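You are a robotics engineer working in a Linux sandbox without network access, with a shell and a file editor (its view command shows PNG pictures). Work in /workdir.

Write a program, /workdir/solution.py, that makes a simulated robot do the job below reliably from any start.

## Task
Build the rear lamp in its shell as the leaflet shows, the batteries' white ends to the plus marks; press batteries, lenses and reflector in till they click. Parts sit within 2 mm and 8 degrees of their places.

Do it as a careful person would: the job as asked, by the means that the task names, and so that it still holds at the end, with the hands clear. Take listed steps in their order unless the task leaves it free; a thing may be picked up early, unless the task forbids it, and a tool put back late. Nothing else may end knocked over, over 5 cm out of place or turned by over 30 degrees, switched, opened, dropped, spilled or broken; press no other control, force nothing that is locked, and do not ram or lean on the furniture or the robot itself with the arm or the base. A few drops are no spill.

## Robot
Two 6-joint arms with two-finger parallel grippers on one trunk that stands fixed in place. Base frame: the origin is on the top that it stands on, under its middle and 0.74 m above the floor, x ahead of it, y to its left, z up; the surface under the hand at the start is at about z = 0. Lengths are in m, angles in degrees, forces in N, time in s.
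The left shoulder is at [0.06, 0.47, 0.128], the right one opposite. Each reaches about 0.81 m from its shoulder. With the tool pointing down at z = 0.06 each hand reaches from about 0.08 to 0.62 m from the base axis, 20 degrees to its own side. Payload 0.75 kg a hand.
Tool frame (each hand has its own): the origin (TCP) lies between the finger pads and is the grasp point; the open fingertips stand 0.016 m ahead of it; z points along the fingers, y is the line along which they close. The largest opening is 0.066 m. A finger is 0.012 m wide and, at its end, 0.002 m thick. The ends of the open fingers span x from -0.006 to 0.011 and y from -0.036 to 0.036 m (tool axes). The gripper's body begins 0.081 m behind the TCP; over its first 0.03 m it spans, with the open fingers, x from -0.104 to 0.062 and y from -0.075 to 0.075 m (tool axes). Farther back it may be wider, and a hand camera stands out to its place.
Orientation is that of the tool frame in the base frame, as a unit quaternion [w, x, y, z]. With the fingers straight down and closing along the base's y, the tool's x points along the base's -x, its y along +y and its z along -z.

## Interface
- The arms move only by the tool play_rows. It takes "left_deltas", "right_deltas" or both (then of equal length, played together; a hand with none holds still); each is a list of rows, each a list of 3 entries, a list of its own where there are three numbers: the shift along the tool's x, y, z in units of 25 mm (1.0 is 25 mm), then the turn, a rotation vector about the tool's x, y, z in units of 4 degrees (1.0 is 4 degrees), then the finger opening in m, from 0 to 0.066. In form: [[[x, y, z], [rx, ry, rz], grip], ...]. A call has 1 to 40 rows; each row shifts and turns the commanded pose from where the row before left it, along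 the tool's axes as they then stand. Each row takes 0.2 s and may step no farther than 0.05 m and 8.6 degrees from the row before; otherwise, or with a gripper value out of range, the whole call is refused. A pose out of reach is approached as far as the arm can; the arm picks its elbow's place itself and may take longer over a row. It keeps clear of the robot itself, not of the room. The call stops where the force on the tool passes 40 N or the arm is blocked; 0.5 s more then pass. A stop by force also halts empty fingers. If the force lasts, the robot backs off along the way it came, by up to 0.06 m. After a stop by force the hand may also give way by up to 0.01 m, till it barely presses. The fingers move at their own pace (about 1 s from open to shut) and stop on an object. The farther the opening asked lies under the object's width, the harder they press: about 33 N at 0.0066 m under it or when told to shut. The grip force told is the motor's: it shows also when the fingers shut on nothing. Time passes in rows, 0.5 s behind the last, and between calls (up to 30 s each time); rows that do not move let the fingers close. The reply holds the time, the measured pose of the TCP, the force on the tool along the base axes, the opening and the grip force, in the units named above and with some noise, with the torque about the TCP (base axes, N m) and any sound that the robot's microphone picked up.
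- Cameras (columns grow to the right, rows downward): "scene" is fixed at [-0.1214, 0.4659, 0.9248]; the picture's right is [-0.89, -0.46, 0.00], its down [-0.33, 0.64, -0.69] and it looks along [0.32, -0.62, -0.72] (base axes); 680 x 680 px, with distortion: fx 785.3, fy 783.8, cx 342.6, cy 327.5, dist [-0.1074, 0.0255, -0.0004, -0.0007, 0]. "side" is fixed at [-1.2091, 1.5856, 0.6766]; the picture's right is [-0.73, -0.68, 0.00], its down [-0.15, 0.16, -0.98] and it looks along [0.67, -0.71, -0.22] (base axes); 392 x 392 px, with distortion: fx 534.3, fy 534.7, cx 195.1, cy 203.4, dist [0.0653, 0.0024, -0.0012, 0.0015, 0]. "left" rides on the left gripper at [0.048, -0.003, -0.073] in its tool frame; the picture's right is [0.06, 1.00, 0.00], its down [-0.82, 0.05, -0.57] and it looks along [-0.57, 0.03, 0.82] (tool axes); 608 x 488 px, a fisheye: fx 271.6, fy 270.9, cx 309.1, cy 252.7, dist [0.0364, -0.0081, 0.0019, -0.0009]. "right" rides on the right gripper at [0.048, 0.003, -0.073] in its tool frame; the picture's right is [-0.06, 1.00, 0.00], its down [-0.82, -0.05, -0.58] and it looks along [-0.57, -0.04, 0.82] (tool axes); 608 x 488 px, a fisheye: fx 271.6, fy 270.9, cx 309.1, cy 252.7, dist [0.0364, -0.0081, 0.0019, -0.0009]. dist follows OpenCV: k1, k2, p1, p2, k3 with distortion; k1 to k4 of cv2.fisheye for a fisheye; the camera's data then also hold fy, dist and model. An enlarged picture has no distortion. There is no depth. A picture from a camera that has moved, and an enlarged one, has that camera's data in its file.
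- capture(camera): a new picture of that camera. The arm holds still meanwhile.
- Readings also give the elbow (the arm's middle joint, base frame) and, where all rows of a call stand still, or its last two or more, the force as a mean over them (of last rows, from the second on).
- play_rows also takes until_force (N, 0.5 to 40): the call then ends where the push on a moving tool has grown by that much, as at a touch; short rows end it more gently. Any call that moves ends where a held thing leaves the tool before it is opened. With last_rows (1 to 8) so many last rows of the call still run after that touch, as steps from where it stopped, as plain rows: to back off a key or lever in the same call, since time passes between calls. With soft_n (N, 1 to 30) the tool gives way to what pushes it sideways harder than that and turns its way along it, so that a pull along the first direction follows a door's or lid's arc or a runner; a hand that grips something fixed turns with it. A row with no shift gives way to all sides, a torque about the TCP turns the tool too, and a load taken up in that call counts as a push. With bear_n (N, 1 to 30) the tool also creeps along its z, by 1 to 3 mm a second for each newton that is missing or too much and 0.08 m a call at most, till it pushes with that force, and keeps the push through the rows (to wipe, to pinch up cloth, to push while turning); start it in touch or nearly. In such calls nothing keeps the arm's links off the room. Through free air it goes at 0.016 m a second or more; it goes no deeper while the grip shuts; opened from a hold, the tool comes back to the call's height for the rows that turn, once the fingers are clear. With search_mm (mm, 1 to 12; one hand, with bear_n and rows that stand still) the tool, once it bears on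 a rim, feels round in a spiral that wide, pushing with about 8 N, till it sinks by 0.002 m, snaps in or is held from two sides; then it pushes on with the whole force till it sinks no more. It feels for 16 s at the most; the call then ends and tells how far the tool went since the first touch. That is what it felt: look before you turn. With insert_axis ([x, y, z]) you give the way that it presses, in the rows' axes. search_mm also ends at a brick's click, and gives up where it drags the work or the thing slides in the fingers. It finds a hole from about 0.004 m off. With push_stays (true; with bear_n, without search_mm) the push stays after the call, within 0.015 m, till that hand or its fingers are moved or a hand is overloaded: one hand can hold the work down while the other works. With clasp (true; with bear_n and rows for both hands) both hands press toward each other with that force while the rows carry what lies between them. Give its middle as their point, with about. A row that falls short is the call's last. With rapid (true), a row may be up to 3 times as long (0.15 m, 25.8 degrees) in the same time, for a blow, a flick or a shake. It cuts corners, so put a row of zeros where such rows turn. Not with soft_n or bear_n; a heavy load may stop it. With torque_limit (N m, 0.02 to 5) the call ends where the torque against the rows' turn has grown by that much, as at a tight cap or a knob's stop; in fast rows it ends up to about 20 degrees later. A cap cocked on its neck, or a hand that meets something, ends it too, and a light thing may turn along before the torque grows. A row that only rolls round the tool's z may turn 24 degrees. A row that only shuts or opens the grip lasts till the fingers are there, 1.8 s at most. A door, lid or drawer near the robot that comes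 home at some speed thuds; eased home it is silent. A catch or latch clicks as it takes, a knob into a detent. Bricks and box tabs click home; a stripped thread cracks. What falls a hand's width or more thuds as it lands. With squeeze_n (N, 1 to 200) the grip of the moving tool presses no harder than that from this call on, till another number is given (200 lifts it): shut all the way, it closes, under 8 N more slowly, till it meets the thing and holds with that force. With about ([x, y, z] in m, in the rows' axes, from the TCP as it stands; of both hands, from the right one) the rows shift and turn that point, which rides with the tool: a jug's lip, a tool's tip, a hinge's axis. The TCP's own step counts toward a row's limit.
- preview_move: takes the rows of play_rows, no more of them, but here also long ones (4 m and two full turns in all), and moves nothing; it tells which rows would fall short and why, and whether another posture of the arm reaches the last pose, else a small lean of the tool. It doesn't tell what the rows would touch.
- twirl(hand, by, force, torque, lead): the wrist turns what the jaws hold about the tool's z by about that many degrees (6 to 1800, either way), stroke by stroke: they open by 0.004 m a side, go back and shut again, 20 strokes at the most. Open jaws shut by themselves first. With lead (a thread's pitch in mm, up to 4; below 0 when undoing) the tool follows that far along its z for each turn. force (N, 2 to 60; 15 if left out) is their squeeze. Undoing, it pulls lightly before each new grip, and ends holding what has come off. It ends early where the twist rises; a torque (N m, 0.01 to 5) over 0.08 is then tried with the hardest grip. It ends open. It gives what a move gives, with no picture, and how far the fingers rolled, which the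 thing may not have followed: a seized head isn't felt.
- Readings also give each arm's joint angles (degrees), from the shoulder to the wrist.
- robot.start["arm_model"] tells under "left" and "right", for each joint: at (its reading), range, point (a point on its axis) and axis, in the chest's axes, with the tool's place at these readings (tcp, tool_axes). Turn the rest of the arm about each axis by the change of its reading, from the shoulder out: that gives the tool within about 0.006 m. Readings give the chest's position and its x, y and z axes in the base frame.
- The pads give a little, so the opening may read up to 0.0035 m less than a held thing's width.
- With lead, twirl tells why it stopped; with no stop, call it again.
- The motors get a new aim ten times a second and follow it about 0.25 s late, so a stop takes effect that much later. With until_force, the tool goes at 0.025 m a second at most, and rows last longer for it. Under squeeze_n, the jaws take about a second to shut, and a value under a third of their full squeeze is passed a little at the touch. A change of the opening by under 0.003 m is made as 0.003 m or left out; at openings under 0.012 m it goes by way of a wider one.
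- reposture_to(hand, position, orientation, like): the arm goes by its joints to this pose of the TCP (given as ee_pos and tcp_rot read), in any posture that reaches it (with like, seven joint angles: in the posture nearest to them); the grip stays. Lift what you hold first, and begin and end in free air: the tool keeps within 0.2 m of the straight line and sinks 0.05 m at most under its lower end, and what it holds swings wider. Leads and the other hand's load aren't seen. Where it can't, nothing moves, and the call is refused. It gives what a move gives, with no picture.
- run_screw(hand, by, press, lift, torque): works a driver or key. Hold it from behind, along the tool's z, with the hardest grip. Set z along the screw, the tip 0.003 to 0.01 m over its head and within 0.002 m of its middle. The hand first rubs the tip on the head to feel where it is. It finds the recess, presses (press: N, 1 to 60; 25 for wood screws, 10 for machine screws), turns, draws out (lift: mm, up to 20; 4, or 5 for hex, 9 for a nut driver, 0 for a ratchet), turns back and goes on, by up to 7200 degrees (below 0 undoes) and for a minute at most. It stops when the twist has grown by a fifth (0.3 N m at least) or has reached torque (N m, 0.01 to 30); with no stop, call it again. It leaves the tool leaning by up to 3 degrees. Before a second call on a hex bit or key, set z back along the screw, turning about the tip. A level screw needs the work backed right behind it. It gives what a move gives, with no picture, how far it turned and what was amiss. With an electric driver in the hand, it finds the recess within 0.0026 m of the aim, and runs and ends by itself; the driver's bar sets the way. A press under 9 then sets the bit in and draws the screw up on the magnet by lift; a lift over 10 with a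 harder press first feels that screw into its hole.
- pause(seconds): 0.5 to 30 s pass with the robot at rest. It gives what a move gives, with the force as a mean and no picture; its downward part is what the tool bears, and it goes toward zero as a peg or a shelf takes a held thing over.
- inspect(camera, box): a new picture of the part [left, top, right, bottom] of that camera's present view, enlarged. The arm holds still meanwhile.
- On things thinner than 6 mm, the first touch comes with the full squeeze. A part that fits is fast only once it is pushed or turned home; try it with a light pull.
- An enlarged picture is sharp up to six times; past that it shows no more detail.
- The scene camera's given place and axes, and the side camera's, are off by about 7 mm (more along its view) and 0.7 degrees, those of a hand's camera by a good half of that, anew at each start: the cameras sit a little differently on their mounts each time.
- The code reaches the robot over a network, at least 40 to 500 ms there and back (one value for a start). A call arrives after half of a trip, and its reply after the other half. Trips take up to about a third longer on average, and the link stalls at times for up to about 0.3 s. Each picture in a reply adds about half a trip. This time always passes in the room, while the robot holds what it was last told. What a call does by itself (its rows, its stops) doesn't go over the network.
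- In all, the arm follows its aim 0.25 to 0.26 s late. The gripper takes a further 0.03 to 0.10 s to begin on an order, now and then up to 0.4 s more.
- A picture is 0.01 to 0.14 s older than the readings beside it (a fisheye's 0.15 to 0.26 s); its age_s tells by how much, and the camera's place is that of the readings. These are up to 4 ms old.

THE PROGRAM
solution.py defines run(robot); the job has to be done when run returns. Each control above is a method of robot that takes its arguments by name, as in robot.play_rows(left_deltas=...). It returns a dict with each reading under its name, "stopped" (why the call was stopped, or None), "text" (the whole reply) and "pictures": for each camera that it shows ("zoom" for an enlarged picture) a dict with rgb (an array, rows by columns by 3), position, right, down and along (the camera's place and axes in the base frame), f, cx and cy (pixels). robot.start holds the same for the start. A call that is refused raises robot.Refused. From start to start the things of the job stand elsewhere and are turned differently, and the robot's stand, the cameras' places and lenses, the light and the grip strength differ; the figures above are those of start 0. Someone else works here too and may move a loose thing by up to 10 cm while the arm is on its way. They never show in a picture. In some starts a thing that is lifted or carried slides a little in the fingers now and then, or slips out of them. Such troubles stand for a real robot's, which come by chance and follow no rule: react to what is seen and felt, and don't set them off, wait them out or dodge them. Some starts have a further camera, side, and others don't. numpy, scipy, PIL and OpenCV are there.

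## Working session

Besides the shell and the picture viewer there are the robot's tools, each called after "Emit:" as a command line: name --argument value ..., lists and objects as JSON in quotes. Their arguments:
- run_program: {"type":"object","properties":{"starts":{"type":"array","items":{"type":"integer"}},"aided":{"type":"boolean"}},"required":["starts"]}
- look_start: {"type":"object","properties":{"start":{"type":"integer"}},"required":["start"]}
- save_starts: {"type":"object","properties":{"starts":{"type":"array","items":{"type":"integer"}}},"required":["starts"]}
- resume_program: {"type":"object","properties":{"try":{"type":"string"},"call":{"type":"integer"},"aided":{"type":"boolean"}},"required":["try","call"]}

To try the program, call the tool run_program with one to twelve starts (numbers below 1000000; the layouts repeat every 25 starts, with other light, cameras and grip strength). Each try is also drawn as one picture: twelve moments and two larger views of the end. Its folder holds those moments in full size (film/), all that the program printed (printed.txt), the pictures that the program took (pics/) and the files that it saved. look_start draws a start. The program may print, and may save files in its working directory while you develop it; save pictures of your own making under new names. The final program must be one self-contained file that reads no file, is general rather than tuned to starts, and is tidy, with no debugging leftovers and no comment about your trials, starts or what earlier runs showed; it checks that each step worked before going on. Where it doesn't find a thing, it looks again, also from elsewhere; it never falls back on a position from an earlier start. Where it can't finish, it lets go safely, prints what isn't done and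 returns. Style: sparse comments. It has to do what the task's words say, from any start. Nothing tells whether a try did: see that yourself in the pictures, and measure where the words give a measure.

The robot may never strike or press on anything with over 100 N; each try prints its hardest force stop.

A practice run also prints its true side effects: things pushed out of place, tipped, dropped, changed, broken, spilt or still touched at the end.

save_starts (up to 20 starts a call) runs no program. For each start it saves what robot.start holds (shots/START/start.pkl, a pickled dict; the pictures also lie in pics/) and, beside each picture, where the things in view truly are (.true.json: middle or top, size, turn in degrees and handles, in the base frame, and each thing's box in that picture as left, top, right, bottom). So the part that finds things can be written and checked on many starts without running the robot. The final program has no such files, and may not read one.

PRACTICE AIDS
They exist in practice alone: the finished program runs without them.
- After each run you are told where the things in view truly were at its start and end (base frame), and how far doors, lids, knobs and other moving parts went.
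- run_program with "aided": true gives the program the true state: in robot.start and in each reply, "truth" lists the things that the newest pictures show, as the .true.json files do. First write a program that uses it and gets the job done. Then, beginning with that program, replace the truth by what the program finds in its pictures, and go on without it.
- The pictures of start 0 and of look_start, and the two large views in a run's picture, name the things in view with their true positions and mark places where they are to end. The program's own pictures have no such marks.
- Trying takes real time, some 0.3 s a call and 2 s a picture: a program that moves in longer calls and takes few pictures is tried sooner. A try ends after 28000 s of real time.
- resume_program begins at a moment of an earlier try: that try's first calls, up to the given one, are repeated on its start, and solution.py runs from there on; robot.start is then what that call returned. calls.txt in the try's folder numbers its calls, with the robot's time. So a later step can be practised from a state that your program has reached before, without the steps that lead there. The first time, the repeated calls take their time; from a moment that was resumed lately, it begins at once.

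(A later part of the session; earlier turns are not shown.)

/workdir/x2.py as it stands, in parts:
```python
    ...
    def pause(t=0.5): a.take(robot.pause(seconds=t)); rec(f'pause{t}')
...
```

View /workdir/v/a.png

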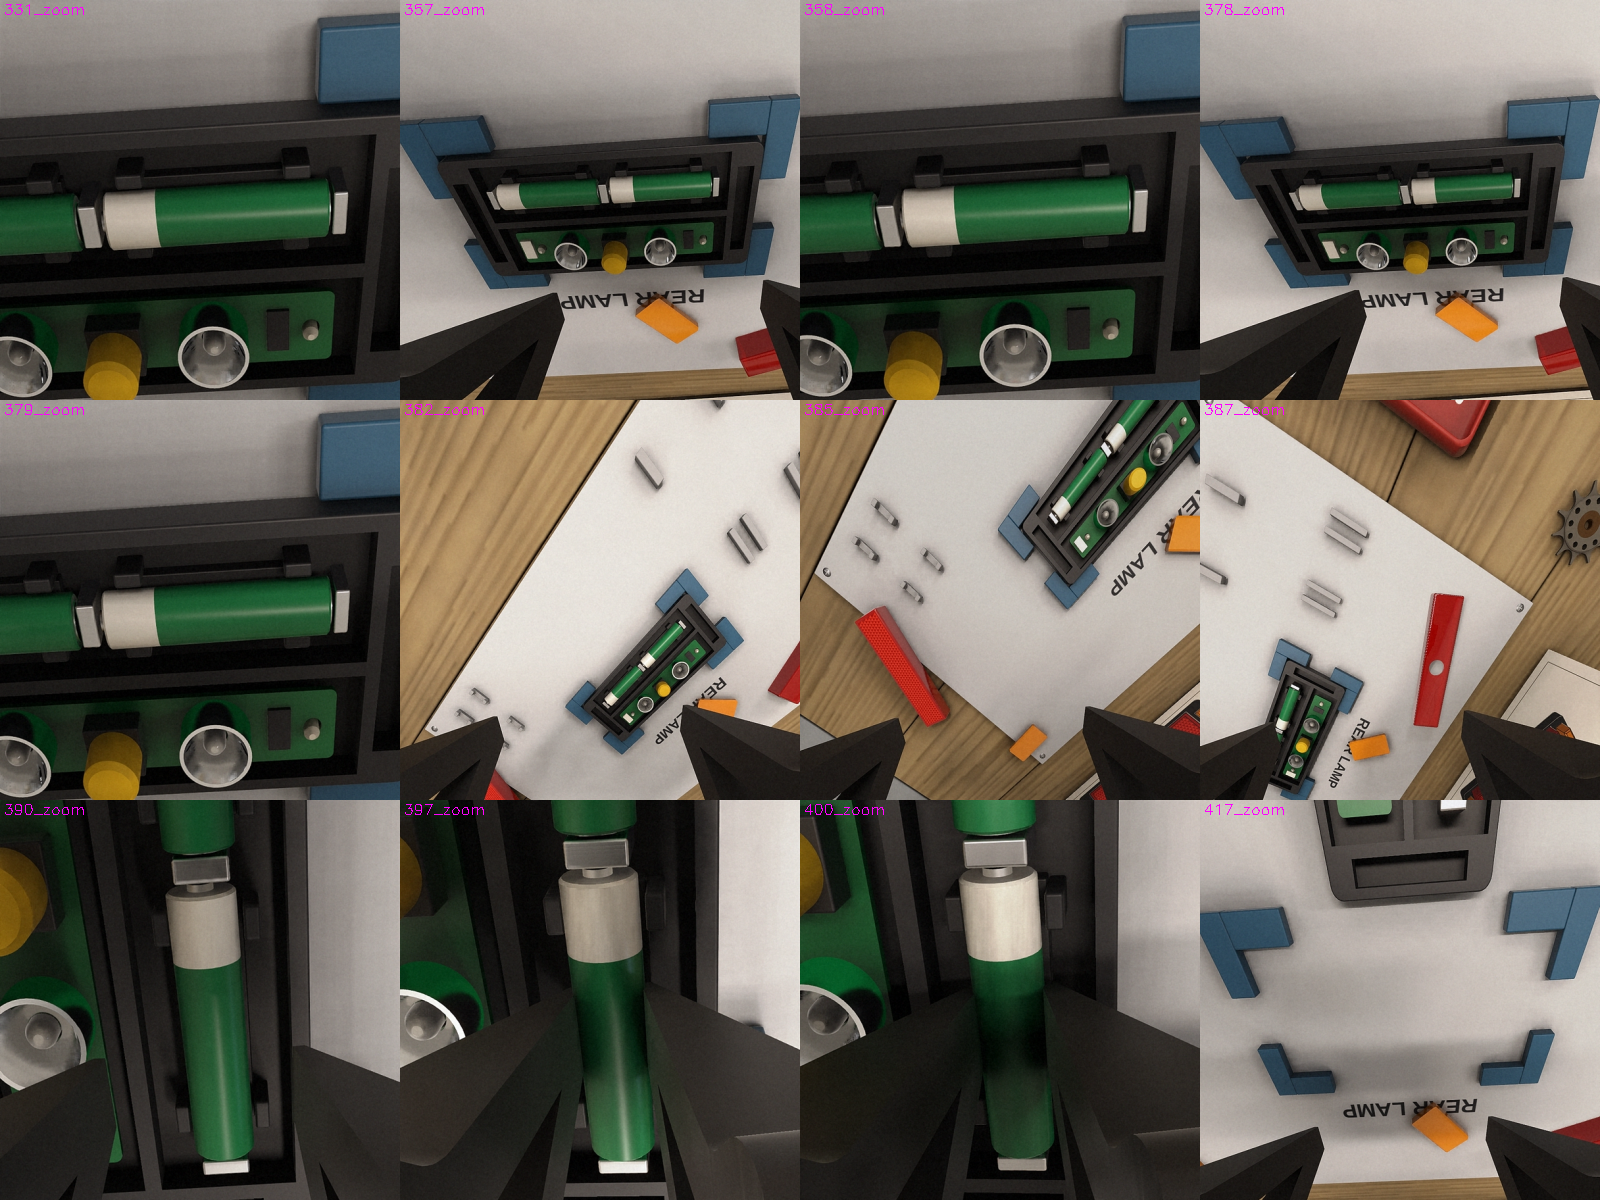

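```bash
cd /workdir; sed -n '245,270p' runs/036_start20/calls.txt | tr '\n' ';'; cat > solution.py <<'E'
def run(robot):
    print([l for l in robot.start.get('text', '').split('\n') if not l.startswith(('left_', 'chest'))], list(robot.start))
    for _ in range(2):
        r = robot.pause(seconds=0.5)
        print([l for l in r['text'].split('\n') if not l.startswith(('left_', 'chest'))])
    print([(t['name'], t['centre']) for t in robot.capture(camera='right').get('truth', []) if t['name'] in ('battery', 'lamp shell')])
E
cat runs/036_start20/pics/305_zoom.json | head -c 600
```

```text
245 409.1 s play_rows;246 410.8 s play_rows;247 412.3 s play_rows;248 413.7 s play_rows;249 415.2 s play_rows;250 417.0 s play_rows;251 417.4 s inspect;252 420.6 s play_rows;253 420.7 s inspect;254 421.0 s inspect;255 423.0 s play_rows;256 424.9 s play_rows;257 426.7 s play_rows;258 426.9 s inspect;259 427.2 s inspect;260 429.1 s play_rows;261 431.0 s play_rows;262 432.8 s play_rows;263 434.7 s play_rows;264 436.5 s play_rows;265 438.4 s play_rows;266 438.5 s inspect;267 440.5 s play_rows;268 442.4 s play_rows;269 444.3 s play_rows;270 446.1 s play_rows;{"position": [0.3141, -0.2127, 0.1108], "right": [-0.9913, 0.1263, 0.0368], "down": [0.1309, 0.9195, 0.3705], "along": [0.013, 0.3721, -0.9281], "f": 1033.4, "cx": 349.7, "cy": 472.7, "age_s": 0.227}
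```

Emit:
resume_program --try "036_start20" --call 266 --aided true

```text
start 20: the program ran to its end; ended at 441 s after 3 calls; force stops 0; side effects: lamp cell is still touched; picture: runs/037_start20/film.png
truly, at the start (base frame, m): circuit board middle [0.169, -0.211, 0.006], turned -83.0 degrees; mirror cup middle [0.252, -0.276, 0.009], turned 45.0 degrees; mirror cup middle [0.406, -0.25, 0.009], turned -71.0 degrees; lamp button middle [0.264, -0.074, 0.01], turned -161.0 degrees; battery middle [0.218, -0.355, 0.014], turned -90.0 degrees; side lens middle [0.407, -0.187, 0.007], turned -48.0 degrees; battery middle [0.332, -0.348, 0.009], turned -67.0 degrees; side lens middle [0.437, -0.405, 0.007], turned -78.0 degrees; lamp lens middle [0.421, -0.085, 0.015], turned -68.0 degrees; reflector middle [0.296, -0.427, 0.014], turned -21.0 degrees; new jockey wheel middle [0.238, 0.355, 0.015], turned -90.0 degrees; cage plate middle [0.44, 0.222, 0.014], turned -90.0 degrees; new jockey wheel middle [0.238, 0.27, 0.015], turned -90.0 degrees; leaflet middle [0.629, 0.25, 0.133], turned -90.0 degrees; thumb nut middle [0.277, 0.188, 0.013], turned -90.0 degrees; sixteen-tooth cog middle [0.168, 0.71, 0.021], turned -90.0 degrees
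truly, at the end (base frame, m): circuit board middle [0.344, -0.209, 0.018], turned -90.0 degrees; mirror cup middle [0.344, -0.231, 0.019], turned -63.0 degrees; mirror cup middle [0.344, -0.187, 0.019], turned 163.0 degrees; lamp button middle [0.344, -0.209, 0.027], turned -166.0 degrees; battery middle [0.317, -0.185, 0.016], turned -90.0 degrees; side lens middle [0.407, -0.187, 0.007], turned -48.0 degrees; battery middle [0.317, -0.234, 0.016], turned -90.0 degrees; side lens middle [0.437, -0.405, 0.007], turned -78.0 degrees; lamp lens middle [0.421, -0.085, 0.015], turned -68.0 degrees; reflector middle [0.296, -0.427, 0.014], turned -21.0 degrees; lamp shell middle [0.331, -0.209, 0.011], turned -90.0 degrees; scrap tray middle [0.295, 0.082, 0.011], turned -90.0 degrees; new jockey wheel middle [0.238, 0.355, 0.015], turned -90.0 degrees; worn jockey wheel middle [0.47, 0.053, 0.003], turned -90.0 degrees; leaflet middle [0.613, -0.231, 0.133], turned -87.0 degrees; cage plate middle [0.44, 0.222, 0.014], turned -90.0 degrees
['3.80 times; it has an f, cx and cy of its own'] ['stopped', 'text', 'time_s', 'left_ee_pos', 'left_tcp_rot', 'left_wrist_force', 'left_ft_torque', 'left_width', 'left_finger_force', 'left_joint angles', 'left_elbow', 'right_ee_pos', 'right_tcp_rot', 'right_wrist_force', 'right_ft_torque', 'right_width', 'right_finger_force', 'right_joint angles', 'right_elbow', 'chest position', 'chest axes', 'heard', '3.80 times; it has an f, cx and cy of its own', 'truth', 'pictures', 'arm_model']
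['time_s: 439.8', 'right_ee_pos: [0.3145, -0.1825, 0.0291]', 'right_tcp_rot: [-0.102, -0.679, 0.724, -0.059]', 'right_wrist_force: [0.7, 0.3, 7.0]', 'right_mean force: [0.18, 0.05, 7.33]', 'right_ft_torque: [-0.26, 0.1, 0.02]', 'right_width: 0.009', 'right_finger_force: 33.0', 'right_joint angles: [51.2, 23.0, 0.0, 98.8, -5.4, 71.0, -32.9]', 'right_elbow: [0.1678, -0.336, 0.3809]']
['time_s: 440.9', 'right_ee_pos: [0.3145, -0.1825, 0.029]', 'right_tcp_rot: [-0.102, -0.679, 0.724, -0.059]', 'right_wrist_force: [1.2, 0.9, 6.9]', 'right_mean force: [0.13, 0.31, 7.1]', 'right_ft_torque: [-0.27, 0.1, -0.04]', 'right_width: 0.009', 'right_finger_force: 32.8', 'right_joint angles: [51.2, 23.0, 0.0, 98.8, -5.4, 70.9, -32.9]', 'right_elbow: [0.1678, -0.336, 0.3809]']
[('battery', [0.317, -0.185, 0.016]), ('battery', [0.317, -0.234, 0.016]), ('lamp shell', [0.331, -0.209, 0.011])]
```

```bash
cd /workdir && ls && wc -l src/* && cat final.sh mk.sh && cat src/e_arm.py
```

```text
aid.py
allp.pkl
cams003.pkl
dbg0.py
dbg1.py
dev.py
dv.py
final.sh
fingpar.pkl
harness.py
held.pkl
kin.pkl
lg.py
mk.sh
mont.py
o001.jpg
o002.jpg
o003.jpg
o004.jpg
o005.jpg
o006.jpg
o007.jpg
o008.jpg
o009.jpg
o010.jpg
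o011.jpg
o012.jpg
o013.jpg
o014.jpg
o015.jpg
o016.jpg
o017.jpg
o018.jpg
o019.jpg
o020.jpg
o021.jpg
o022.jpg
o023.jpg
o024.jpg
o025.jpg
o026.jpg
o027.jpg
o028.jpg
o029.jpg
o030.jpg
o031.jpg
o032.jpg
o033.jpg
o034.jpg
o035.jpg
o036.jpg
o037.jpg
o038.jpg
o039.jpg
o040.jpg
o041.jpg
o042.jpg
o043.jpg
o044.jpg
o045.jpg
o046.jpg
o047.jpg
o048.jpg
o049.jpg
o050.jpg
o051.jpg
o052.jpg
o053.jpg
o054.jpg
o055.jpg
o056.jpg
o057.jpg
o058.jpg
o059.jpg
o060.jpg
o061.jpg
o062.jpg
o063.jpg
o064.jpg
o065.jpg
o066.jpg
o067.jpg
o068.jpg
o069.jpg
o070.jpg
o071.jpg
o072.jpg
o073.jpg
o074.jpg
o075.jpg
o076.jpg
o077.jpg
o078.jpg
o079.jpg
o080.jpg
o081.jpg
o082.jpg
o083.jpg
o084.jpg
o085.jpg
o086.jpg
o087.jpg
o088.jpg
o089.jpg
o090.jpg
o091.jpg
o092.jpg
o093.jpg
o094.jpg
o095.jpg
o096.jpg
o097.jpg
o098.jpg
o099.jpg
o1.txt
o100.jpg
o101.jpg
o102.jpg
o103.jpg
o104.jpg
o105.jpg
o106.jpg
o107.jpg
o108.jpg
o109.jpg
o110.jpg
o111.jpg
o112.jpg
o113.jpg
o114.jpg
o115.jpg
o116.jpg
o117.jpg
o118.jpg
o119.jpg
o120.jpg
o121.jpg
o122.jpg
o123.jpg
o124.jpg
o125.jpg
o126.jpg
o127.jpg
o128.jpg
o129.jpg
o130.jpg
o131.jpg
o132.jpg
o133.jpg
o134.jpg
o135.jpg
o136.jpg
o137.jpg
o138.jpg
o139.jpg
o140.jpg
o141.jpg
o142.jpg
o143.jpg
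o144.jpg
o145.jpg
o146.jpg
o147.jpg
o148.jpg
o149.jpg
o150.jpg
o151.jpg
o152.jpg
o153.jpg
o154.jpg
o155.jpg
o156.jpg
o157.jpg
o158.jpg
o159.jpg
o160.jpg
o161.jpg
o162.jpg
o163.jpg
o164.jpg
o165.jpg
o166.jpg
o167.jpg
o168.jpg
o2.txt
old
pics
pm.py
r13.pkl
runs
shellpar.pkl
shots
solution.py
src
start0
u1.py
u10.py
u11.py
u12.py
u13.py
u14.py
u15.py
u16.py
u17.py
u18.py
u19.py
u2.py
u20.py
u21.py
u22.py
u23.py
u24.py
u25.py
u26.py
u27.py
u28.py
u29.py
u3.py
u30.py
u31.py
u32.py
u33.py
u34.py
u35.py
u36.py
u37.py
u38.py
u39.py
u4.py
u40.py
u41.py
u42.py
u43.py
u44.pkl
u44.py
u45.py
u5.py
u6.py
u7.py
u8.py
u9.py
v
x1.py
x10.py
x11.py
x2.py
x3.py
x4.py
x5.py
x6.py
x7.py
x8.py
x9.py
  132 src/a_geom.py
  196 src/b_fit.py
  229 src/c_models.py
   99 src/d_kin.py
  164 src/e_arm.py
  202 src/f_plan.py
  233 src/g_find.py
  477 src/h_job.py
 1732 total
#!/bin/bash
cd /workdir; cat src/*.py | grep -v '  #D$' > solution.py
python3 -c "import solution" && grep -n "note(\|TRUTH\|KIN\b\|\.reply\|finish(\|#D" solution.py
python3 - <<'P'
import ast,re,collections
s=open('solution.py').read(); t=ast.parse(s)
words=collections.Counter(re.findall(r'[A-Za-z_]\w*',s))
names={n.name for n in ast.walk(t) if isinstance(n,(ast.FunctionDef,ast.ClassDef))}|{n.id for n in ast.walk(t) if isinstance(n,ast.Name)}|{n.attr for n in ast.walk(t) if isinstance(n,ast.Attribute) and isinstance(n.ctx,ast.Store)}|{a.asname or a.name for n in ast.walk(t) if isinstance(n,(ast.Import,ast.ImportFrom)) for a in n.names}
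import builtins
print('once:',[n for n in names if words[n]==1 and not hasattr(builtins,n)])
for f in ast.walk(t):
    if isinstance(f,ast.FunctionDef):
        st={n.id for n in ast.walk(f) if isinstance(n,ast.Name) and isinstance(n.ctx,ast.Store)}|{a.arg for a in f.args.args}
        ld={n.id for n in ast.walk(f) if isinstance(n,ast.Name) and isinstance(n.ctx,ast.Load)}
        if st-ld-{'_','self'}: print('unused',f.name,st-ld-{'_','self'})
print('lines',s.count('\n'),'longest',max(map(len,s.split('\n'))),'over130',sum(len(l)>130 for l in s.split('\n')))
P
#!/bin/bash
# dev build
cd /workdir; cat src/a_geom.py dbg0.py src/[b-z]*.py dbg1.py "$@" > solution.py; python3 -c "import solution"


# ---------------------------------------------------------------- moving

class Trouble(Exception):
    """A step did not work."""


class Unreachable(Trouble):
    """The arm cannot get there."""


class Lost(Trouble):
    """A part is nowhere to be seen."""


def rows_along(tools, opening):
    steps = [untwist(inv(a) @ b) for a, b in zip(tools, tools[1:])]
    return [[(d[:3] / 25).tolist(), (d[3:] / 4).tolist(), opening / 1000] for d in steps]


class Arm:
    """The right arm. Poses are those of the grip, the point between the fingertips."""

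    def __init__(self, robot):
        self.robot, self.chain = robot, Chain(robot.start, 'right')
        self.clicked = False
        self.read(robot.start)
        self.aim, self.opening = self.q - SAG, 66.0
        self.lens = robot.start['pictures']['right']
        self.body = Body(self.chain, inv(self.tool) @ camera_pose(self.lens))

    def read(self, reply):
        w, x, y, z = reply['right_tcp_rot']
        self.tool = pose(1000 * np.array(reply['right_ee_pos']), Rotation.from_quat([x, y, z, w]).as_matrix())
        q = np.array(reply['right_joint angles'])[self.chain.used]
        T = self.chain.forward(q)
        J = self.chain.jacobian(q, T[:3, 3])
        self.q = q + np.linalg.solve(J.T @ J + 2 * np.eye(6), J.T @ apart(self.tool, T))
        self.width, self.stopped = 1000 * reply['right_width'], reply.get('stopped')
        self.force = np.array(reply['right_wrist_force'])
        for sound in re.findall(r'\b(?:snap|pop)\b', reply.get('text', '')):
            self.clicked = sound == 'snap'
        if 'out of reach' in reply.get('text', ''):
            self.stopped = self.stopped or 'a row fell short'
        self.reply = reply  #D
        odd = [l for l in reply.get('text', '').split('\n') if not l.startswith(('time_s', 'left_', 'right_', 'right joints', 'chest', 'stops so far'))]  #D
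        if any(odd) or self.stopped: note('   REPLY', odd, self.stopped)  #D

    @property
    def grip(self):
        return self.body.grip(self.q)

    def call(self, control, **arguments):
        try:
            return control(**arguments)
        except self.robot.Refused as refusal:
            raise Trouble(f'the robot refused: {refusal}') from refusal

    def play(self, aims, idle=5.0):
        """Commands these postures, one a row. Up to the idle force, the joints are within their play of the aim."""
        before, aims = self.q, np.r_[[self.aim], aims]
        rows = rows_along(self.chain.forward(np.r_[aims, [aims[-1]] * 2]), self.opening)
        for first in range(0, len(rows), 40):
            self.read(self.call(self.robot.play_rows, right_deltas=rows[first:first + 40]))
            self.aim = self.q - SAG if self.stopped else aims[:first + 41][-1]
            if self.stopped:
                raise Trouble(f'the arm stopped: {self.stopped}')
        KIN.append(np.r_[self.q, self.aim, self.force, self.reply['right_ft_torque'], idle > 5])  #D
        if abs(self.force).max() < idle:
            way, slack = np.sign(aims[-1] - aims[-2]), self.aim + SAG - self.q
            slack += 0.5 * (way * PLAY - slack) * (way * (self.q - before) > 0.1)
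            self.aim = self.q - SAG + np.clip(slack, -PLAY - 0.2, PLAY + 0.2)

    def follow(self, postures, stride=25.0):
        """Moves through these postures in rows of at most that stride."""
        path = np.r_[[self.q], postures]
        aims = [self.aim]
        for a, b in zip(path, path[1:]):
            slack = np.clip(aims[-1] + SAG - a + 6 * (b - a), -PLAY, PLAY)
            aims += [a - SAG + slack, b - SAG + slack]
        aims = np.array(aims)
        tools = self.chain.forward(aims)
        steps = apart(tools[1:], tools[:-1])
        rows = np.maximum(norm(steps[:, :3], axis=1) / stride, norm(steps[:, 3:], axis=1) / min(6.5, stride))
        marks = np.r_[0, np.cumsum(rows + 1e-6)]
        at = np.linspace(0, marks[-1], int(np.ceil(marks[-1])) + 1)[1:]
        self.play(np.array([np.interp(at, marks, joint) for joint in aims.T]).T, 5 + stride)

    def line(self, G, q=None):
        """The postures along the straight way to G."""
        q = self.q if q is None else q
        start = self.body.grip(q)
        d = apart(G, start)
        count = int(max(norm(d[:3]) / 6, norm(d[3:]) / 5)) + 1
        postures = []
        for share in np.arange(1, count + 1) / count:
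            q, reached = self.body.solve(pose(start[:3, 3] + share * d[:3], turn(d[3:], share) @ start[:3, :3]), q)
            if not reached:
                raise Unreachable('out of reach')
            postures.append(q)
        return postures

    def nudge(self, G, stride=2.0):
        """One short move toward G, which first takes up the joints' play."""
        step, slack = self.line(G)[-1] - self.q, self.aim + SAG - self.q
        way = np.sign(step) * (abs(step) > FINE)
        taut = self.aim + way * np.maximum(0.9 * PLAY - way * slack, 0)
        count = int(np.clip(norm(apart(G, self.grip)[:3]) / stride + 1, 1, 38))
        self.play(taut + np.outer(np.arange(count + 1) / count, 0.85 * abs(way) * step))

    def settle(self, G, within=0.6, rounds=6):
        """Brings the grip to G; height counts for less than the other directions."""
        for _ in range(rounds):
            miss = apart(G, self.grip)
            if norm(miss * (1, 1, 0.5, 0.6, 0.6, 0.8)) < within:
                return
            self.nudge(G)

    def relax(self):
        """Takes the load off the joints."""
        self.play(np.linspace(self.aim, self.q - SAG, 4)[1:], 0)

    def open(self, opening):
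        self.opening = float(np.clip(opening, 0, 66))
        self.play([self.aim], 0)

    def look(self, points):
        """An enlarged picture of the hand camera that holds these points."""
        camera = self.body.camera(self.q)
        seen = carry(inv(camera), points)
        seen = np.clip(seen[:, :2] / np.maximum(seen[:, 2:], 1), -1.3, 1.3)
        want = (seen.min(0) + seen.max(0)) / 2 + np.array([[-0.5], [0.5]]) * max(np.ptp(seen, axis=0).max(), 0.38)
        box = np.arctan(want)
        for _ in range(30):
            corners = np.array([(x, y) for x in box[:, 0] for y in box[:, 1]])
            r = norm(corners, axis=1, keepdims=True) + 1e-9
            corners *= np.tan(np.minimum(r, 1.3)) / r
            box += 0.4 * (np.arctan(want) - np.arctan([corners.min(0), corners.max(0)]))
        box = np.clip(box * self.lens['f'] + (self.lens['cx'], self.lens['cy']), 0, self.lens['rgb'].shape[1::-1])
        reply = self.call(self.robot.inspect, camera='right', box=np.rint(box).astype(int).ravel().tolist())
        TRUTH.update(now=reply.get('truth'), keys=list(reply))  #D
        return View(reply['pictures']['zoom'], camera)

    def preview(self, postures):
        """The numbers of those postures, from 1, that the robot would fall short of."""
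        rows = rows_along(self.chain.forward(np.r_[[self.aim], postures - SAG]), self.opening)
        text = self.call(self.robot.preview_move, right_deltas=rows)['text']
        note('  preview', postures[-1], text[:100])  #D
        return {int(row) for listed in re.findall(r'fall short: row ([\d, ]+)', text) for row in re.findall(r'\d+', listed)}

    def fingers(self):
        """The fingers, as something that hides edges."""
        return finger_solids(self.width), self.grip, 1.0


def park_left(robot):
    """Takes the left hand out of the work space."""
    w, x, y, z = robot.start['left_tcp_rot']
    R, here = Rotation.from_quat([x, y, z, w]).as_matrix(), 1000 * np.array(robot.start['left_ee_pos'])
    if here[1] < 350:
        there = np.array([min(here[0], 320), 420, max(here[2], 230)])
        tools = [pose(p, R) for p in np.linspace(here, there, int(norm(there - here) / 25) + 2)]
        robot.play_rows(left_deltas=rows_along(tools, 66))
```

```bash
cd /workdir && cat src/h_job.py
```

```text
# ---------------------------------------------------------------- the job

class Job:
    def __init__(self, robot):
        self.robot, self.arm = robot, Arm(robot)
        self.steps = leaflet()
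        self.body, self.plan = self.arm.body, Planner(self.arm, self.steps)
        self.step = self.part = self.grasp = self.held = self.shell = self.white = None

    @property
    def left(self):
        return [step for step in self.steps if not step.sure]

    # ---- the shell

    def overview(self, point, yaw=None):
        self.arm.opening = 66
        self.plan.gaze(point, 290, -5, yaw)
        return self.arm.look(around(point, 135) * (1, 1, 0) + point[2] * Z)

    def sweep(self, wide):
        """Views of the whole bench; a wide sweep takes in more of it, and from other sides."""
        for point in np.r_[SURVEY + (25, -35), OUTSKIRTS] if wide else SURVEY:
            try:
                yield self.overview(np.r_[point, 2], -120 if wide else None)
            except Unreachable:
                pass

    def find_shell(self):
        for view in chain(self.sweep(False), self.sweep(True)):
            guess = spot_shell(view)
            if guess is not None:
                T, score = fit(FIXTURE, view, guess, doubt((4, 4, 12, 3, 3, 3)), [self.arm.fingers()], 6000)
                note('  first', score, apart(T, guess))  #D
                if score > 0.4:
                    T = facing(view, T)
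                    self.white = mat_white(view, T)
                    self.body.first_seen = pose(T[:3, 3] * (1, 1, 0) + 4 * Z, turn(Z, heading(T[:3, 0])))
                    self.body.learn(self.arm.q, inv(view.camera) @ T)
                    return
        raise Trouble('the shell is not to be found')

    def covers(self):
        """What may hide edges in the shell."""
        parts = [(p.kind.shape, self.shell @ inv(self.plan.shell) @ p.T, 0.3) for p in self.plan.fitted]
        if self.part:
            parts.append((self.part.kind.shape, self.arm.grip @ self.held, 1.0))
        return parts + [self.arm.fingers()]

    def shell_view(self):
        return self.arm.look(carry(self.plan.shell, [(42 * x, 81 * y, 5) for x, y in CORNERS]))

    def see_shell(self, spread=2.5, tilt=0.1):
        """Measures the shell from where the camera is now."""
        plan, view = self.plan, self.shell_view()
        self.shell, best = plan.shell, 0
        covers, doubts = self.covers(), doubt((spread, spread, spread, tilt, tilt, 0.4 * spread))
        for wide in (1, 3):
            T, score = fit(FIXTURE, view, plan.shell, wide * doubts, covers, 3000)
            if plan.fixed:
                T, score = fit(SHELL, view, T, doubt((0.6, 0.6, 0, 0, 0, 0.4)), covers, 600)
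            note('  shell', score, untwist(inv(plan.shell) @ T))  #D
            if score > best:
                self.shell, best = T, score
            if best > 0.55:
                break
        if best < (0.43 if plan.fitted else 0.5):
            raise Trouble('the shell is not to be seen')
        if plan.fixed and best > 0.58 and norm(apart(self.shell, plan.shell)[:3]) > 4:
            plan.strayed = inv(self.body.fixture) @ self.shell
            note('TROUBLE', 'strayed')  #D
        return view

    def calibrate(self):
        """Learns the arm's true geometry from views of the shell, and where the fingers are in the picture."""
        arm, body = self.arm, self.body
        for yaw, pitch in (0, 10), (0, -15), (-60, 20), (-100, 0), (50, 25), (90, -15), (140, 10), (190, 0):
            try:
                self.plan.gaze(body.fixture[:3, 3], 170, pitch, yaw)
                view = self.see_shell(*((7, 2.8) if len(body.views) < 4 else (3, 1.2)))
                body.learn(arm.q, inv(view.camera) @ self.shell)
            except Trouble:
                continue
        if len(body.views) < 5:
            raise Trouble('the shell is not to be measured')
        self.plan.fixed = [Box(body.fixture, (x - a, y - b, 0), (x + a, y + b, top), 2) for x, y, a, b, top in BLOCKS]
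        for place in (-110, 0, 90), (0, -140, 110), (0, 140, 110):
            self.plan.go(pose(carry(body.fixture, place), hand_down(0)))
            view = arm.look(around(arm.grip[:3, 3] - 15 * arm.grip[:3, 2], 45))
            T, score = fit(finger_edges(arm.width), view, arm.grip, doubt((4, 4, 4, 0.5, 0.5, 0.5)), tries=4000)
            note('fingers', score, untwist(inv(arm.grip) @ T))  #D
            if score > 0.5:
                body.fingers = inv(view.camera) @ T
                return
        raise Trouble('the fingers are not to be seen')

    # ---- loose parts

    def scan(self, view, kind, thorough):
        """For each spot in a view where such a part may lie: its strength and the ways that it may lie."""
        ground = self.body.fixture[2, 3] - 2
        sheet = Sheet(view, ground + kind.level, self.white)
        for part in self.plan.fitted:
            sheet.blank(carry(part.T, part.kind.corners))
        if not thorough:
            sheet.blank(carry(self.plan.shell, list(product((-30, 30), (-69, 69), (0, RIM)))))
        for strength, place, yaw in spots(sheet, kind, thorough):
            if place[0] < self.plan.back - 20 * kind.long:
                ways = recognise(view, kind, place, yaw, ground, [self.arm.fingers()], thorough)
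                yield strength * fitness(sheet, kind, ways[0].middle if kind.long else place), ways

    def survey(self, missing=None):
        """Looks over the bench for the parts that are left, and thoroughly for a missing kind."""
        found = []
        for view in self.sweep(missing is not None):
            for kind in {step.kind for step in self.steps if not step.placed}:
                for strength, ways in self.scan(view, kind, kind is missing):
                    found.append(Part(kind, ways[0].T, strength * ways[0].merit))
        self.plan.loose = sift(found)
        for p in self.plan.loose: note('  saw', p.kind.name, p.middle, p.merit)  #D

    def close_up(self, part, yaw=None):
        self.arm.opening = 66
        self.plan.gaze(part.middle, 160 if part.kind.long else 135, 0 if yaw is None else 10, yaw)
        return self.arm.look(around(part.middle, max(part.high.max() + 8, 25)))

    def examine(self, guess, thorough):
        """Looks closely for a part, from more sides while it is unclear if and how it lies there."""
        kind, yaw = guess.kind, None
        for _ in range(2 if guess.merit > 0.3 else 1):
            view, yaw = self.close_up(guess, yaw), heading(-self.arm.grip[:3, 0]) + 90
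            found = [ways for strength, ways in self.scan(view, kind, thorough)
                     if strength > 0.25 and norm((ways[0].middle - guess.middle)[:2]) < (35 if kind.long else 20)]
            if found:
                break
        ways, yaw = max(found, key=lambda ways: ways[0].merit, default=[])[:3], yaw - 90
        for way in ways:
            way.merit = -oddness(kind, way.T)
        for more in 60, -60, 130, -130, None:
            for way in ways:
                way.T, score = polish(kind, view, way.T, [self.arm.fingers()])
                way.merit += score - 0.47
            ways = by_merit(ways)
            note('  ways', [(round(float(w.merit), 2), w.T[:3, 2].round(1).tolist()) for w in ways[:3]])  #D
            ways = [way for way in ways if way.merit > max(ways[0].merit, 0) - 0.11]
            if not ways or len(ways) == 1 and ways[0].merit > 0.11 or more is None:
                break
            view = self.close_up(ways[0], yaw + more)
        return Part(kind, ways[0].T) if ways and ways[0].merit > 0 else None

    def find(self, kind):
        plan = self.plan
        for search in range(4):
            if search:
                self.survey(kind if search > 1 else None)
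            for guess in by_merit(p for p in plan.loose if p.kind is kind and (p.merit > 0.2 or search > 1)):
                plan.loose.remove(guess)
                part = self.examine(guess, search > 1 or kind is not CUP)
                if part:
                    plan.loose = [p for p in plan.loose if part.distance(p.middle) > 2] + [part]
                    return part
        raise Lost(f'the {kind.name} is not to be found')

    # ---- handling

    def see_held(self, covers=()):
        """Measures how the part sits in the fingers."""
        kind, grip = self.part.kind, self.arm.grip
        view = self.arm.look(carry(grip @ self.held, kind.middle + 1.3 * (kind.corners - kind.middle)))
        covers, best = [self.arm.fingers(), *covers], (grip @ self.held, 0)
        doubts = {wide: doubt((1.2 * wide, 0.3, 1.2 * wide, 0.7, 2.5 * wide, 0.7), inv(self.held)) for wide in (1, 3, 8)}
        for wide in doubts:
            T, score = fit(kind.shape, view, grip @ self.held, doubts[wide], covers, 1500 * wide)
            note('  held', score, apart(inv(grip) @ T, self.held))  #D
            if score > best[1] + 0.04:
                best = T, score
        T, score = slide(kind, view, best, 1.3 * doubts[1], covers)
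        if score < 0.35:
            raise Trouble(f'the {kind.name} is not to be seen in the fingers')
        self.held = inv(grip) @ T

    def descend(self, G, slack):
        """Brings the open fingers down round a part."""
        arm = self.arm
        arm.follow(arm.line(shifted(G, 11 * Z)), 6)
        arm.settle(shifted(G, 10 * Z), 1.2)
        arm.follow(arm.line(shifted(G, 0.8 * Z)), 3)
        for _ in range(6):
            miss = apart(G, arm.grip)
            note('  at', miss, arm.force)  #D
            if abs(miss[:3] * (1, 1, 1.3)).max() < 1 or arm.force[2] > 8:
                break
            arm.nudge(G)
        if arm.grip[2, 3] - G[2, 3] > slack:
            for tip in carry(arm.grip, finger_corners(arm.width, 0).mean(1)):
                self.plan.fixed.append(Box(pose(tip), (-2, -2, -6), (2, 2, 0), 3))
            raise Trouble('something is in the way of the fingers')

    def take(self, part, move, gap):
        arm, kind, hold, width = self.arm, part.kind, move.hold, move.grasp.width
        arm.opening, arm.clicked = width + 14, False
        self.plan.go(self.plan.above(part.T @ hold, 28))
        view = arm.look(carry(part.T, kind.middle + 1.2 * (kind.corners - kind.middle)) + around(0 * Z, 6))
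        doubts, covers = lying_doubt(kind, part.T, 2, 2, 2), [arm.fingers()]
        T, score = slide(kind, view, fit(kind.shape, view, part.T, doubts, covers, 3000), doubts, covers)
        note('  over', score, apart(T, part.T))  #D
        if score < 0.4:
            raise Trouble(f'the {kind.name} has gone')
        part.T, arm.opening = T, width + gap
        self.descend(T @ hold, min(move.grasp.depth, 3) + 0.1)
        arm.open(0)
        note('  width', arm.width, arm.reply['right_finger_force'], apart(T @ hold, arm.grip))  #D
        if not -4 < arm.width - width < 1.5:
            raise Trouble(f'the fingers missed the {kind.name}')
        self.plan.loose = [p for p in self.plan.loose if p is not part]
        self.part, self.grasp, self.held = part, move.grasp, inv(arm.grip) @ T
        self.held = pose(R=swing(self.held[:3, :3] @ hold[:3, 1], Y)) @ self.held
        self.held[1, 3] = 0
        arm.follow(arm.line(self.plan.above(arm.grip, 25)), 8)
        self.see_held()

    def lower(self, goal, end, push):
        """Leads the grip down to that height over the goal, pushing no harder than that. Gives the height reached."""
        arm, patience = self.arm, 3 if push < 10 else 0
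        for _ in range(30):
            off, firm = apart(arm.grip, goal)[:3], arm.force[2] > push
            note('    low', off[2], apart(arm.grip, goal)[[0, 1, 3, 4, 5]], arm.force)  #D
            patience -= firm
            if off[2] < end + 0.4 or patience < 0 or arm.clicked:
                break
            spared = np.clip(0.4 * off[:2], -0.25, 0.25)
            arm.nudge(shifted(goal, (*spared, off[2] if firm else max(off[2] - 2.5, end - 1))), 1.0)
        return off[2]

    def let_go(self):
        arm, kind = self.arm, self.part.kind
        arm.relax()
        self.part = None
        arm.open(self.grasp.width + kind.gap)
        out = arm.grip @ pose(-7 * Z)
        arm.follow(arm.line(out), 3)
        arm.opening += 8
        arm.follow(arm.line(shifted(out, 16 * Z)), 6)

    def laying(self, T):
        """The grip that lays the held part at T, or as flat there as the hand can lean."""
        kind, middle = self.part.kind, carry(T, self.part.kind.middle)
        upright = rotvec(swing((T @ inv(self.held))[:3, 2], -Z))
        for share in np.linspace(0, 1, 9):
            leaning = pose(middle, turn(upright, share)) @ pose(-middle) @ T
            G = shifted(leaning, Z * (kind.bottom(T) - kind.bottom(leaning))) @ inv(self.held)
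            if angle(G[:3, 2], -Z) < 56 and self.plan.clearance(G) > 3 and self.body.reach(G)[1] > 0:
                return G
        raise Unreachable(f'the {kind.name} cannot be laid down')

    def put_down(self, T):
        part, self.step.placed = self.part, False
        self.doubt_inside(4)
        self.plan.go(self.plan.above(self.laying(T), 14))
        with suppress(Trouble):
            self.see_held()
        self.lower(self.laying(T), -1, 7)
        part.T, part.merit = self.arm.grip @ self.held, 2
        self.plan.loose.append(part)
        self.let_go()

    def restage(self, part, goal, direct, gap):
        """Lays a part down where and how it can be taken for its goal, if that beats the direct way."""
        fixture, room = self.body.fixture, norm(part.high - part.low) / 2 + 12
        places = [spot for side in ((-70, 0, 0), (0, -130, 0), (30, 130, 0))
                  for spot in free_spots(self.overview(carry(fixture, side)), fixture, self.white, min(room, 45))]
        move, after = self.plan.best_stage(part, goal, places)
        note('  restage', move.cost, after, np.array(places).round().tolist())  #D
        if move.cost + 1.5 < direct and after + 0.5 < direct:
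            self.take(part, move, gap)
            self.put_down(move.end)
            return True
        if np.isinf(direct):
            raise Trouble(f'the {part.kind.name} is out of reach')

    def recover(self):
        """Frees the hand after a step went wrong. What it still holds goes back to where it lay."""
        arm = self.arm
        for last in False, False, True:
            with suppress(Trouble):
                arm.relax()
                if self.part and arm.width > self.grasp.width - 6 and not arm.clicked and not last:
                    arm.follow(self.plan.rise(arm.q, 50), 4)
                    self.put_down(self.part.T)
                    return
                self.part = None
                arm.open(arm.width + 4)
                arm.follow(self.plan.rise(arm.q, 45), 6)
                return

    # ---- fitting

    def engaged(self, seat):
        """Whether the held part is on its way in, not caught on a rim and turned in the fingers."""
        kind = self.part.kind
        self.see_held([(SHELL, self.shell, 0.2)])
        off = carry(self.arm.grip @ self.held, kind.corners) - carry(self.shell @ seat, kind.corners)
        note('  engaged', np.ptp(off, axis=0), off.mean(0))  #D
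        return np.ptp(off[:, :2], axis=0).max() < 3.4 and (np.ptp(off[:, 2]) < 3.4 or off[:, 2].max() < kind.entry - 2.5)

    def tight(self, seat):
        """Whether the shell comes along when the held part is lifted a little."""
        arm = self.arm
        arm.relax()
        arm.follow(arm.line(shifted(arm.grip, 4 * Z)), 2)
        doubts = doubt((1, 1, 2.5, 1.5, 2.5, 1))
        T, score = fit(SHELL, self.shell_view(), shifted(self.shell, 1.5 * Z), doubts, self.covers(), 4000)
        note('  tight', score, apart(T @ seat, self.shell @ seat))  #D
        return score > 0.45 and apart(T @ seat, self.shell @ seat)[2] > 1.6

    def line_up(self, seat):
        """Brings the held part square over its seat, above all else. Gives the grip that seats it."""
        arm, kind = self.arm, self.part.kind
        for _ in range(4):
            self.see_shell()
            self.see_held()
            goal = self.shell @ seat @ inv(self.held)
            if np.isinf(self.plan.costs(goal)[1]):
                raise Trouble(f'the {kind.name} has turned in the fingers')
            off = apart(arm.grip, goal)
            if norm(off[:2]) < 2.5 and norm(off[3:]) < 3 and off[2] < kind.hover - 3:
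                break
            if norm(off[:2]) > 3.5 or norm(off[3:]) > 4:
                arm.settle(shifted(goal, kind.hover * Z), 2.5, 3)
            self.lower(goal, kind.hover - 6, 7)
        return goal

    def insert(self, seat):
        arm, kind = self.arm, self.part.kind
        self.plan.go(shifted(self.plan.shell @ seat, (kind.hover + 2) * Z) @ inv(self.held))
        for bias in (0, 0), (0, 0), (-0.6, 0), (0, -0.8), (0.6, 0), (0, 0.8):
            goal = shifted(self.line_up(seat), (*bias, 0))
            for again in kind is not LENS, kind is not LENS, False:
                if self.lower(goal, kind.entry + 1, 7) > kind.entry + 2 or norm(apart(arm.grip, goal)[:2]) < 1.1 or not again:
                    break
                arm.follow(arm.line(shifted(goal, (kind.entry + 10) * Z)), 4)
            height = self.lower(goal, max(kind.release, 1), 7)
            if arm.clicked or height < max(kind.entry - 3.5, kind.release + 0.5) and self.engaged(seat):
                break
            if kind.press and height < kind.entry - 0.5 and self.tight(seat):
                break
            arm.relax()
            arm.follow(arm.line(shifted(goal, kind.hover * Z)), 4)
        else:
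            raise Trouble(f'the {kind.name} does not go in')
        goal = shifted(arm.grip, -Z * apart(arm.grip, goal)[2])
        self.lower(goal, *((-4, 28) if kind.release < 0 else (kind.release, 6.9)))
        self.let_go()

    def see_fitted(self, kind, seat, yaw=0):
        """The part at or near its seat, or None."""
        self.arm.opening = 66
        self.plan.gaze(carry(self.plan.shell, seat[:3, 3]), 150, 15, yaw)
        view = self.see_shell()
        if not kind.long:
            view = self.arm.look(around(carry(self.shell @ seat, kind.middle), kind.high.max() + 8))
        least, best = 0.45, None
        for wide in (1, 4):
            doubts = lying_doubt(kind, self.shell @ seat, 1.2 * wide, (1 if kind.long else 3) * wide, 2 * wide)
            T, score = fit(kind.shape, view, self.shell @ seat, doubts, self.covers() + [(SHELL, self.shell, 0.2)], 1500 * wide)
            note('  fitted', score, apart(inv(self.shell) @ T, seat), kind.name)  #D
            if score > least:
                least, best = score + 0.06, Part(kind, self.plan.shell @ inv(self.shell) @ T, score)
        return best

    def seated(self, part, seat, height):
        """Whether a part lies square over its seat, and no higher than that."""
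        if part is None:
            return False
        T, kind = inv(self.plan.shell) @ part.T, part.kind
        off = carry(T, kind.middle) - carry(seat, kind.middle)
        askew = angle(T[:3, 2], seat[:3, 2]) if kind.round else norm(apart(T, seat)[3:] * (0.6 if kind is BOARD else 1))
        return norm(off[:2]) < 1.8 and off[2] < height and askew < (4 if kind.long else 9)

    def press(self, part, push):
        arm, (opening, yaw) = self.arm, part.kind.press
        top = carry(part.T, part.kind.corners)[:, 2].max()
        G = pose((*part.middle[:2], top), self.plan.shell[:3, :3] @ hand_down(yaw))
        arm.opening = opening
        self.plan.go(shifted(G, 14 * Z))
        self.lower(G, -10, push)
        arm.relax()
        arm.follow(arm.line(shifted(arm.grip, 15 * Z)), 5)

    def doubt_inside(self, count):
        """Has the first parts checked again, as long as the lens does not hide them."""
        if not any(step.placed and step.kind is LENS for step in self.steps):
            for step in self.steps[:count]:
                step.sure = False

    def bring(self, step, part):
        """Takes a part and sets it in its seat, or else lays it down where that can be done."""
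        kind, goal = step.kind, self.plan.shell @ step.seat
        move = self.plan.best_move(part, goal, kind.grasps[0], kind.lean)
        note(kind.name, part.middle, 'cost', move.cost, 'tilt', move.hold is not None and angle((part.T @ move.hold)[:3, 2], -Z))  #D
        in_shell = self.plan.in_shell(part)
        gap = kind.gap + 1 if in_shell else 7
        cost = np.inf if in_shell and kind.press else move.cost
        if cost > (5.5 if step.tries > 9 else 7) and self.restage(part, goal, cost, gap):
            step.tries -= 1
            return
        self.take(part, move, gap)
        try:
            self.insert(inv(self.plan.shell) @ move.end)
        finally:
            step.placed = True
            self.doubt_inside(4 if in_shell or step is self.steps[5] else kind in (CUP, BUTTON))

    def secure(self, step):
        """Checks the part in its seat and presses it till it clicks. One that sits wrongly is taken out again."""
        arm, kind, seat = self.arm, step.kind, step.seat
        step.placed, pushes = False, [28, 34]
        try:
            for yaw in 0, 70, -70:
                part = self.see_fitted(kind, seat, yaw)
                while kind.press and pushes and not arm.clicked and self.seated(part, seat, 5):
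                    self.press(part, pushes.pop(0))
                    part = self.see_fitted(kind, seat, yaw)
                step.sure = arm.clicked if kind.press else self.seated(part, seat, 2)
                if step.sure or not pushes:
                    break
        finally:
            step.placed = True
        if not step.sure:
            note('TROUBLE', kind.name, 'did not seat')  #D
            step.placed, step.tries = False, step.tries - 1
            if part:
                self.bring(step, part)
        elif kind is BOARD:
            for later, (_, seat) in zip(self.steps[1:], ON_BOARD):
                later.seat = pose((*carry(inv(self.plan.shell) @ part.T, seat[:3, 3])[:2], later.seat[2, 3]))

    def build(self):
        park_left(self.robot)
        self.find_shell()
        self.calibrate()
        self.survey()
        while self.left:
            step = self.step = self.left[0]
            if step.tries < 1:
                raise Trouble(f'the {step.kind.name} cannot be fitted')
            try:
                if step.placed:
                    self.secure(step)
                else:
                    self.bring(step, self.find(step.kind))
            except Lost:
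                raise
            except Trouble as trouble:
                note('TROUBLE', trouble)  #D
                print(f'Trying again: {trouble}.')
                step.tries -= 1
                self.recover()

    def withdraw(self):
        self.arm.opening = 66
        self.plan.go(pose(np.r_[MIDDLE - (0, 120), 200], hand_down(0)))


def run(robot):
    job = Job(robot)
    try:
        job.build()
        print('The rear lamp is built.')
    except (Trouble, robot.Refused) as trouble:
        print(f'Stopped: {trouble}. Not fitted: {", ".join(step.kind.name for step in job.left)}.')
        job.recover()
    with suppress(Trouble):
        job.withdraw()
    finish(job)  #D
```

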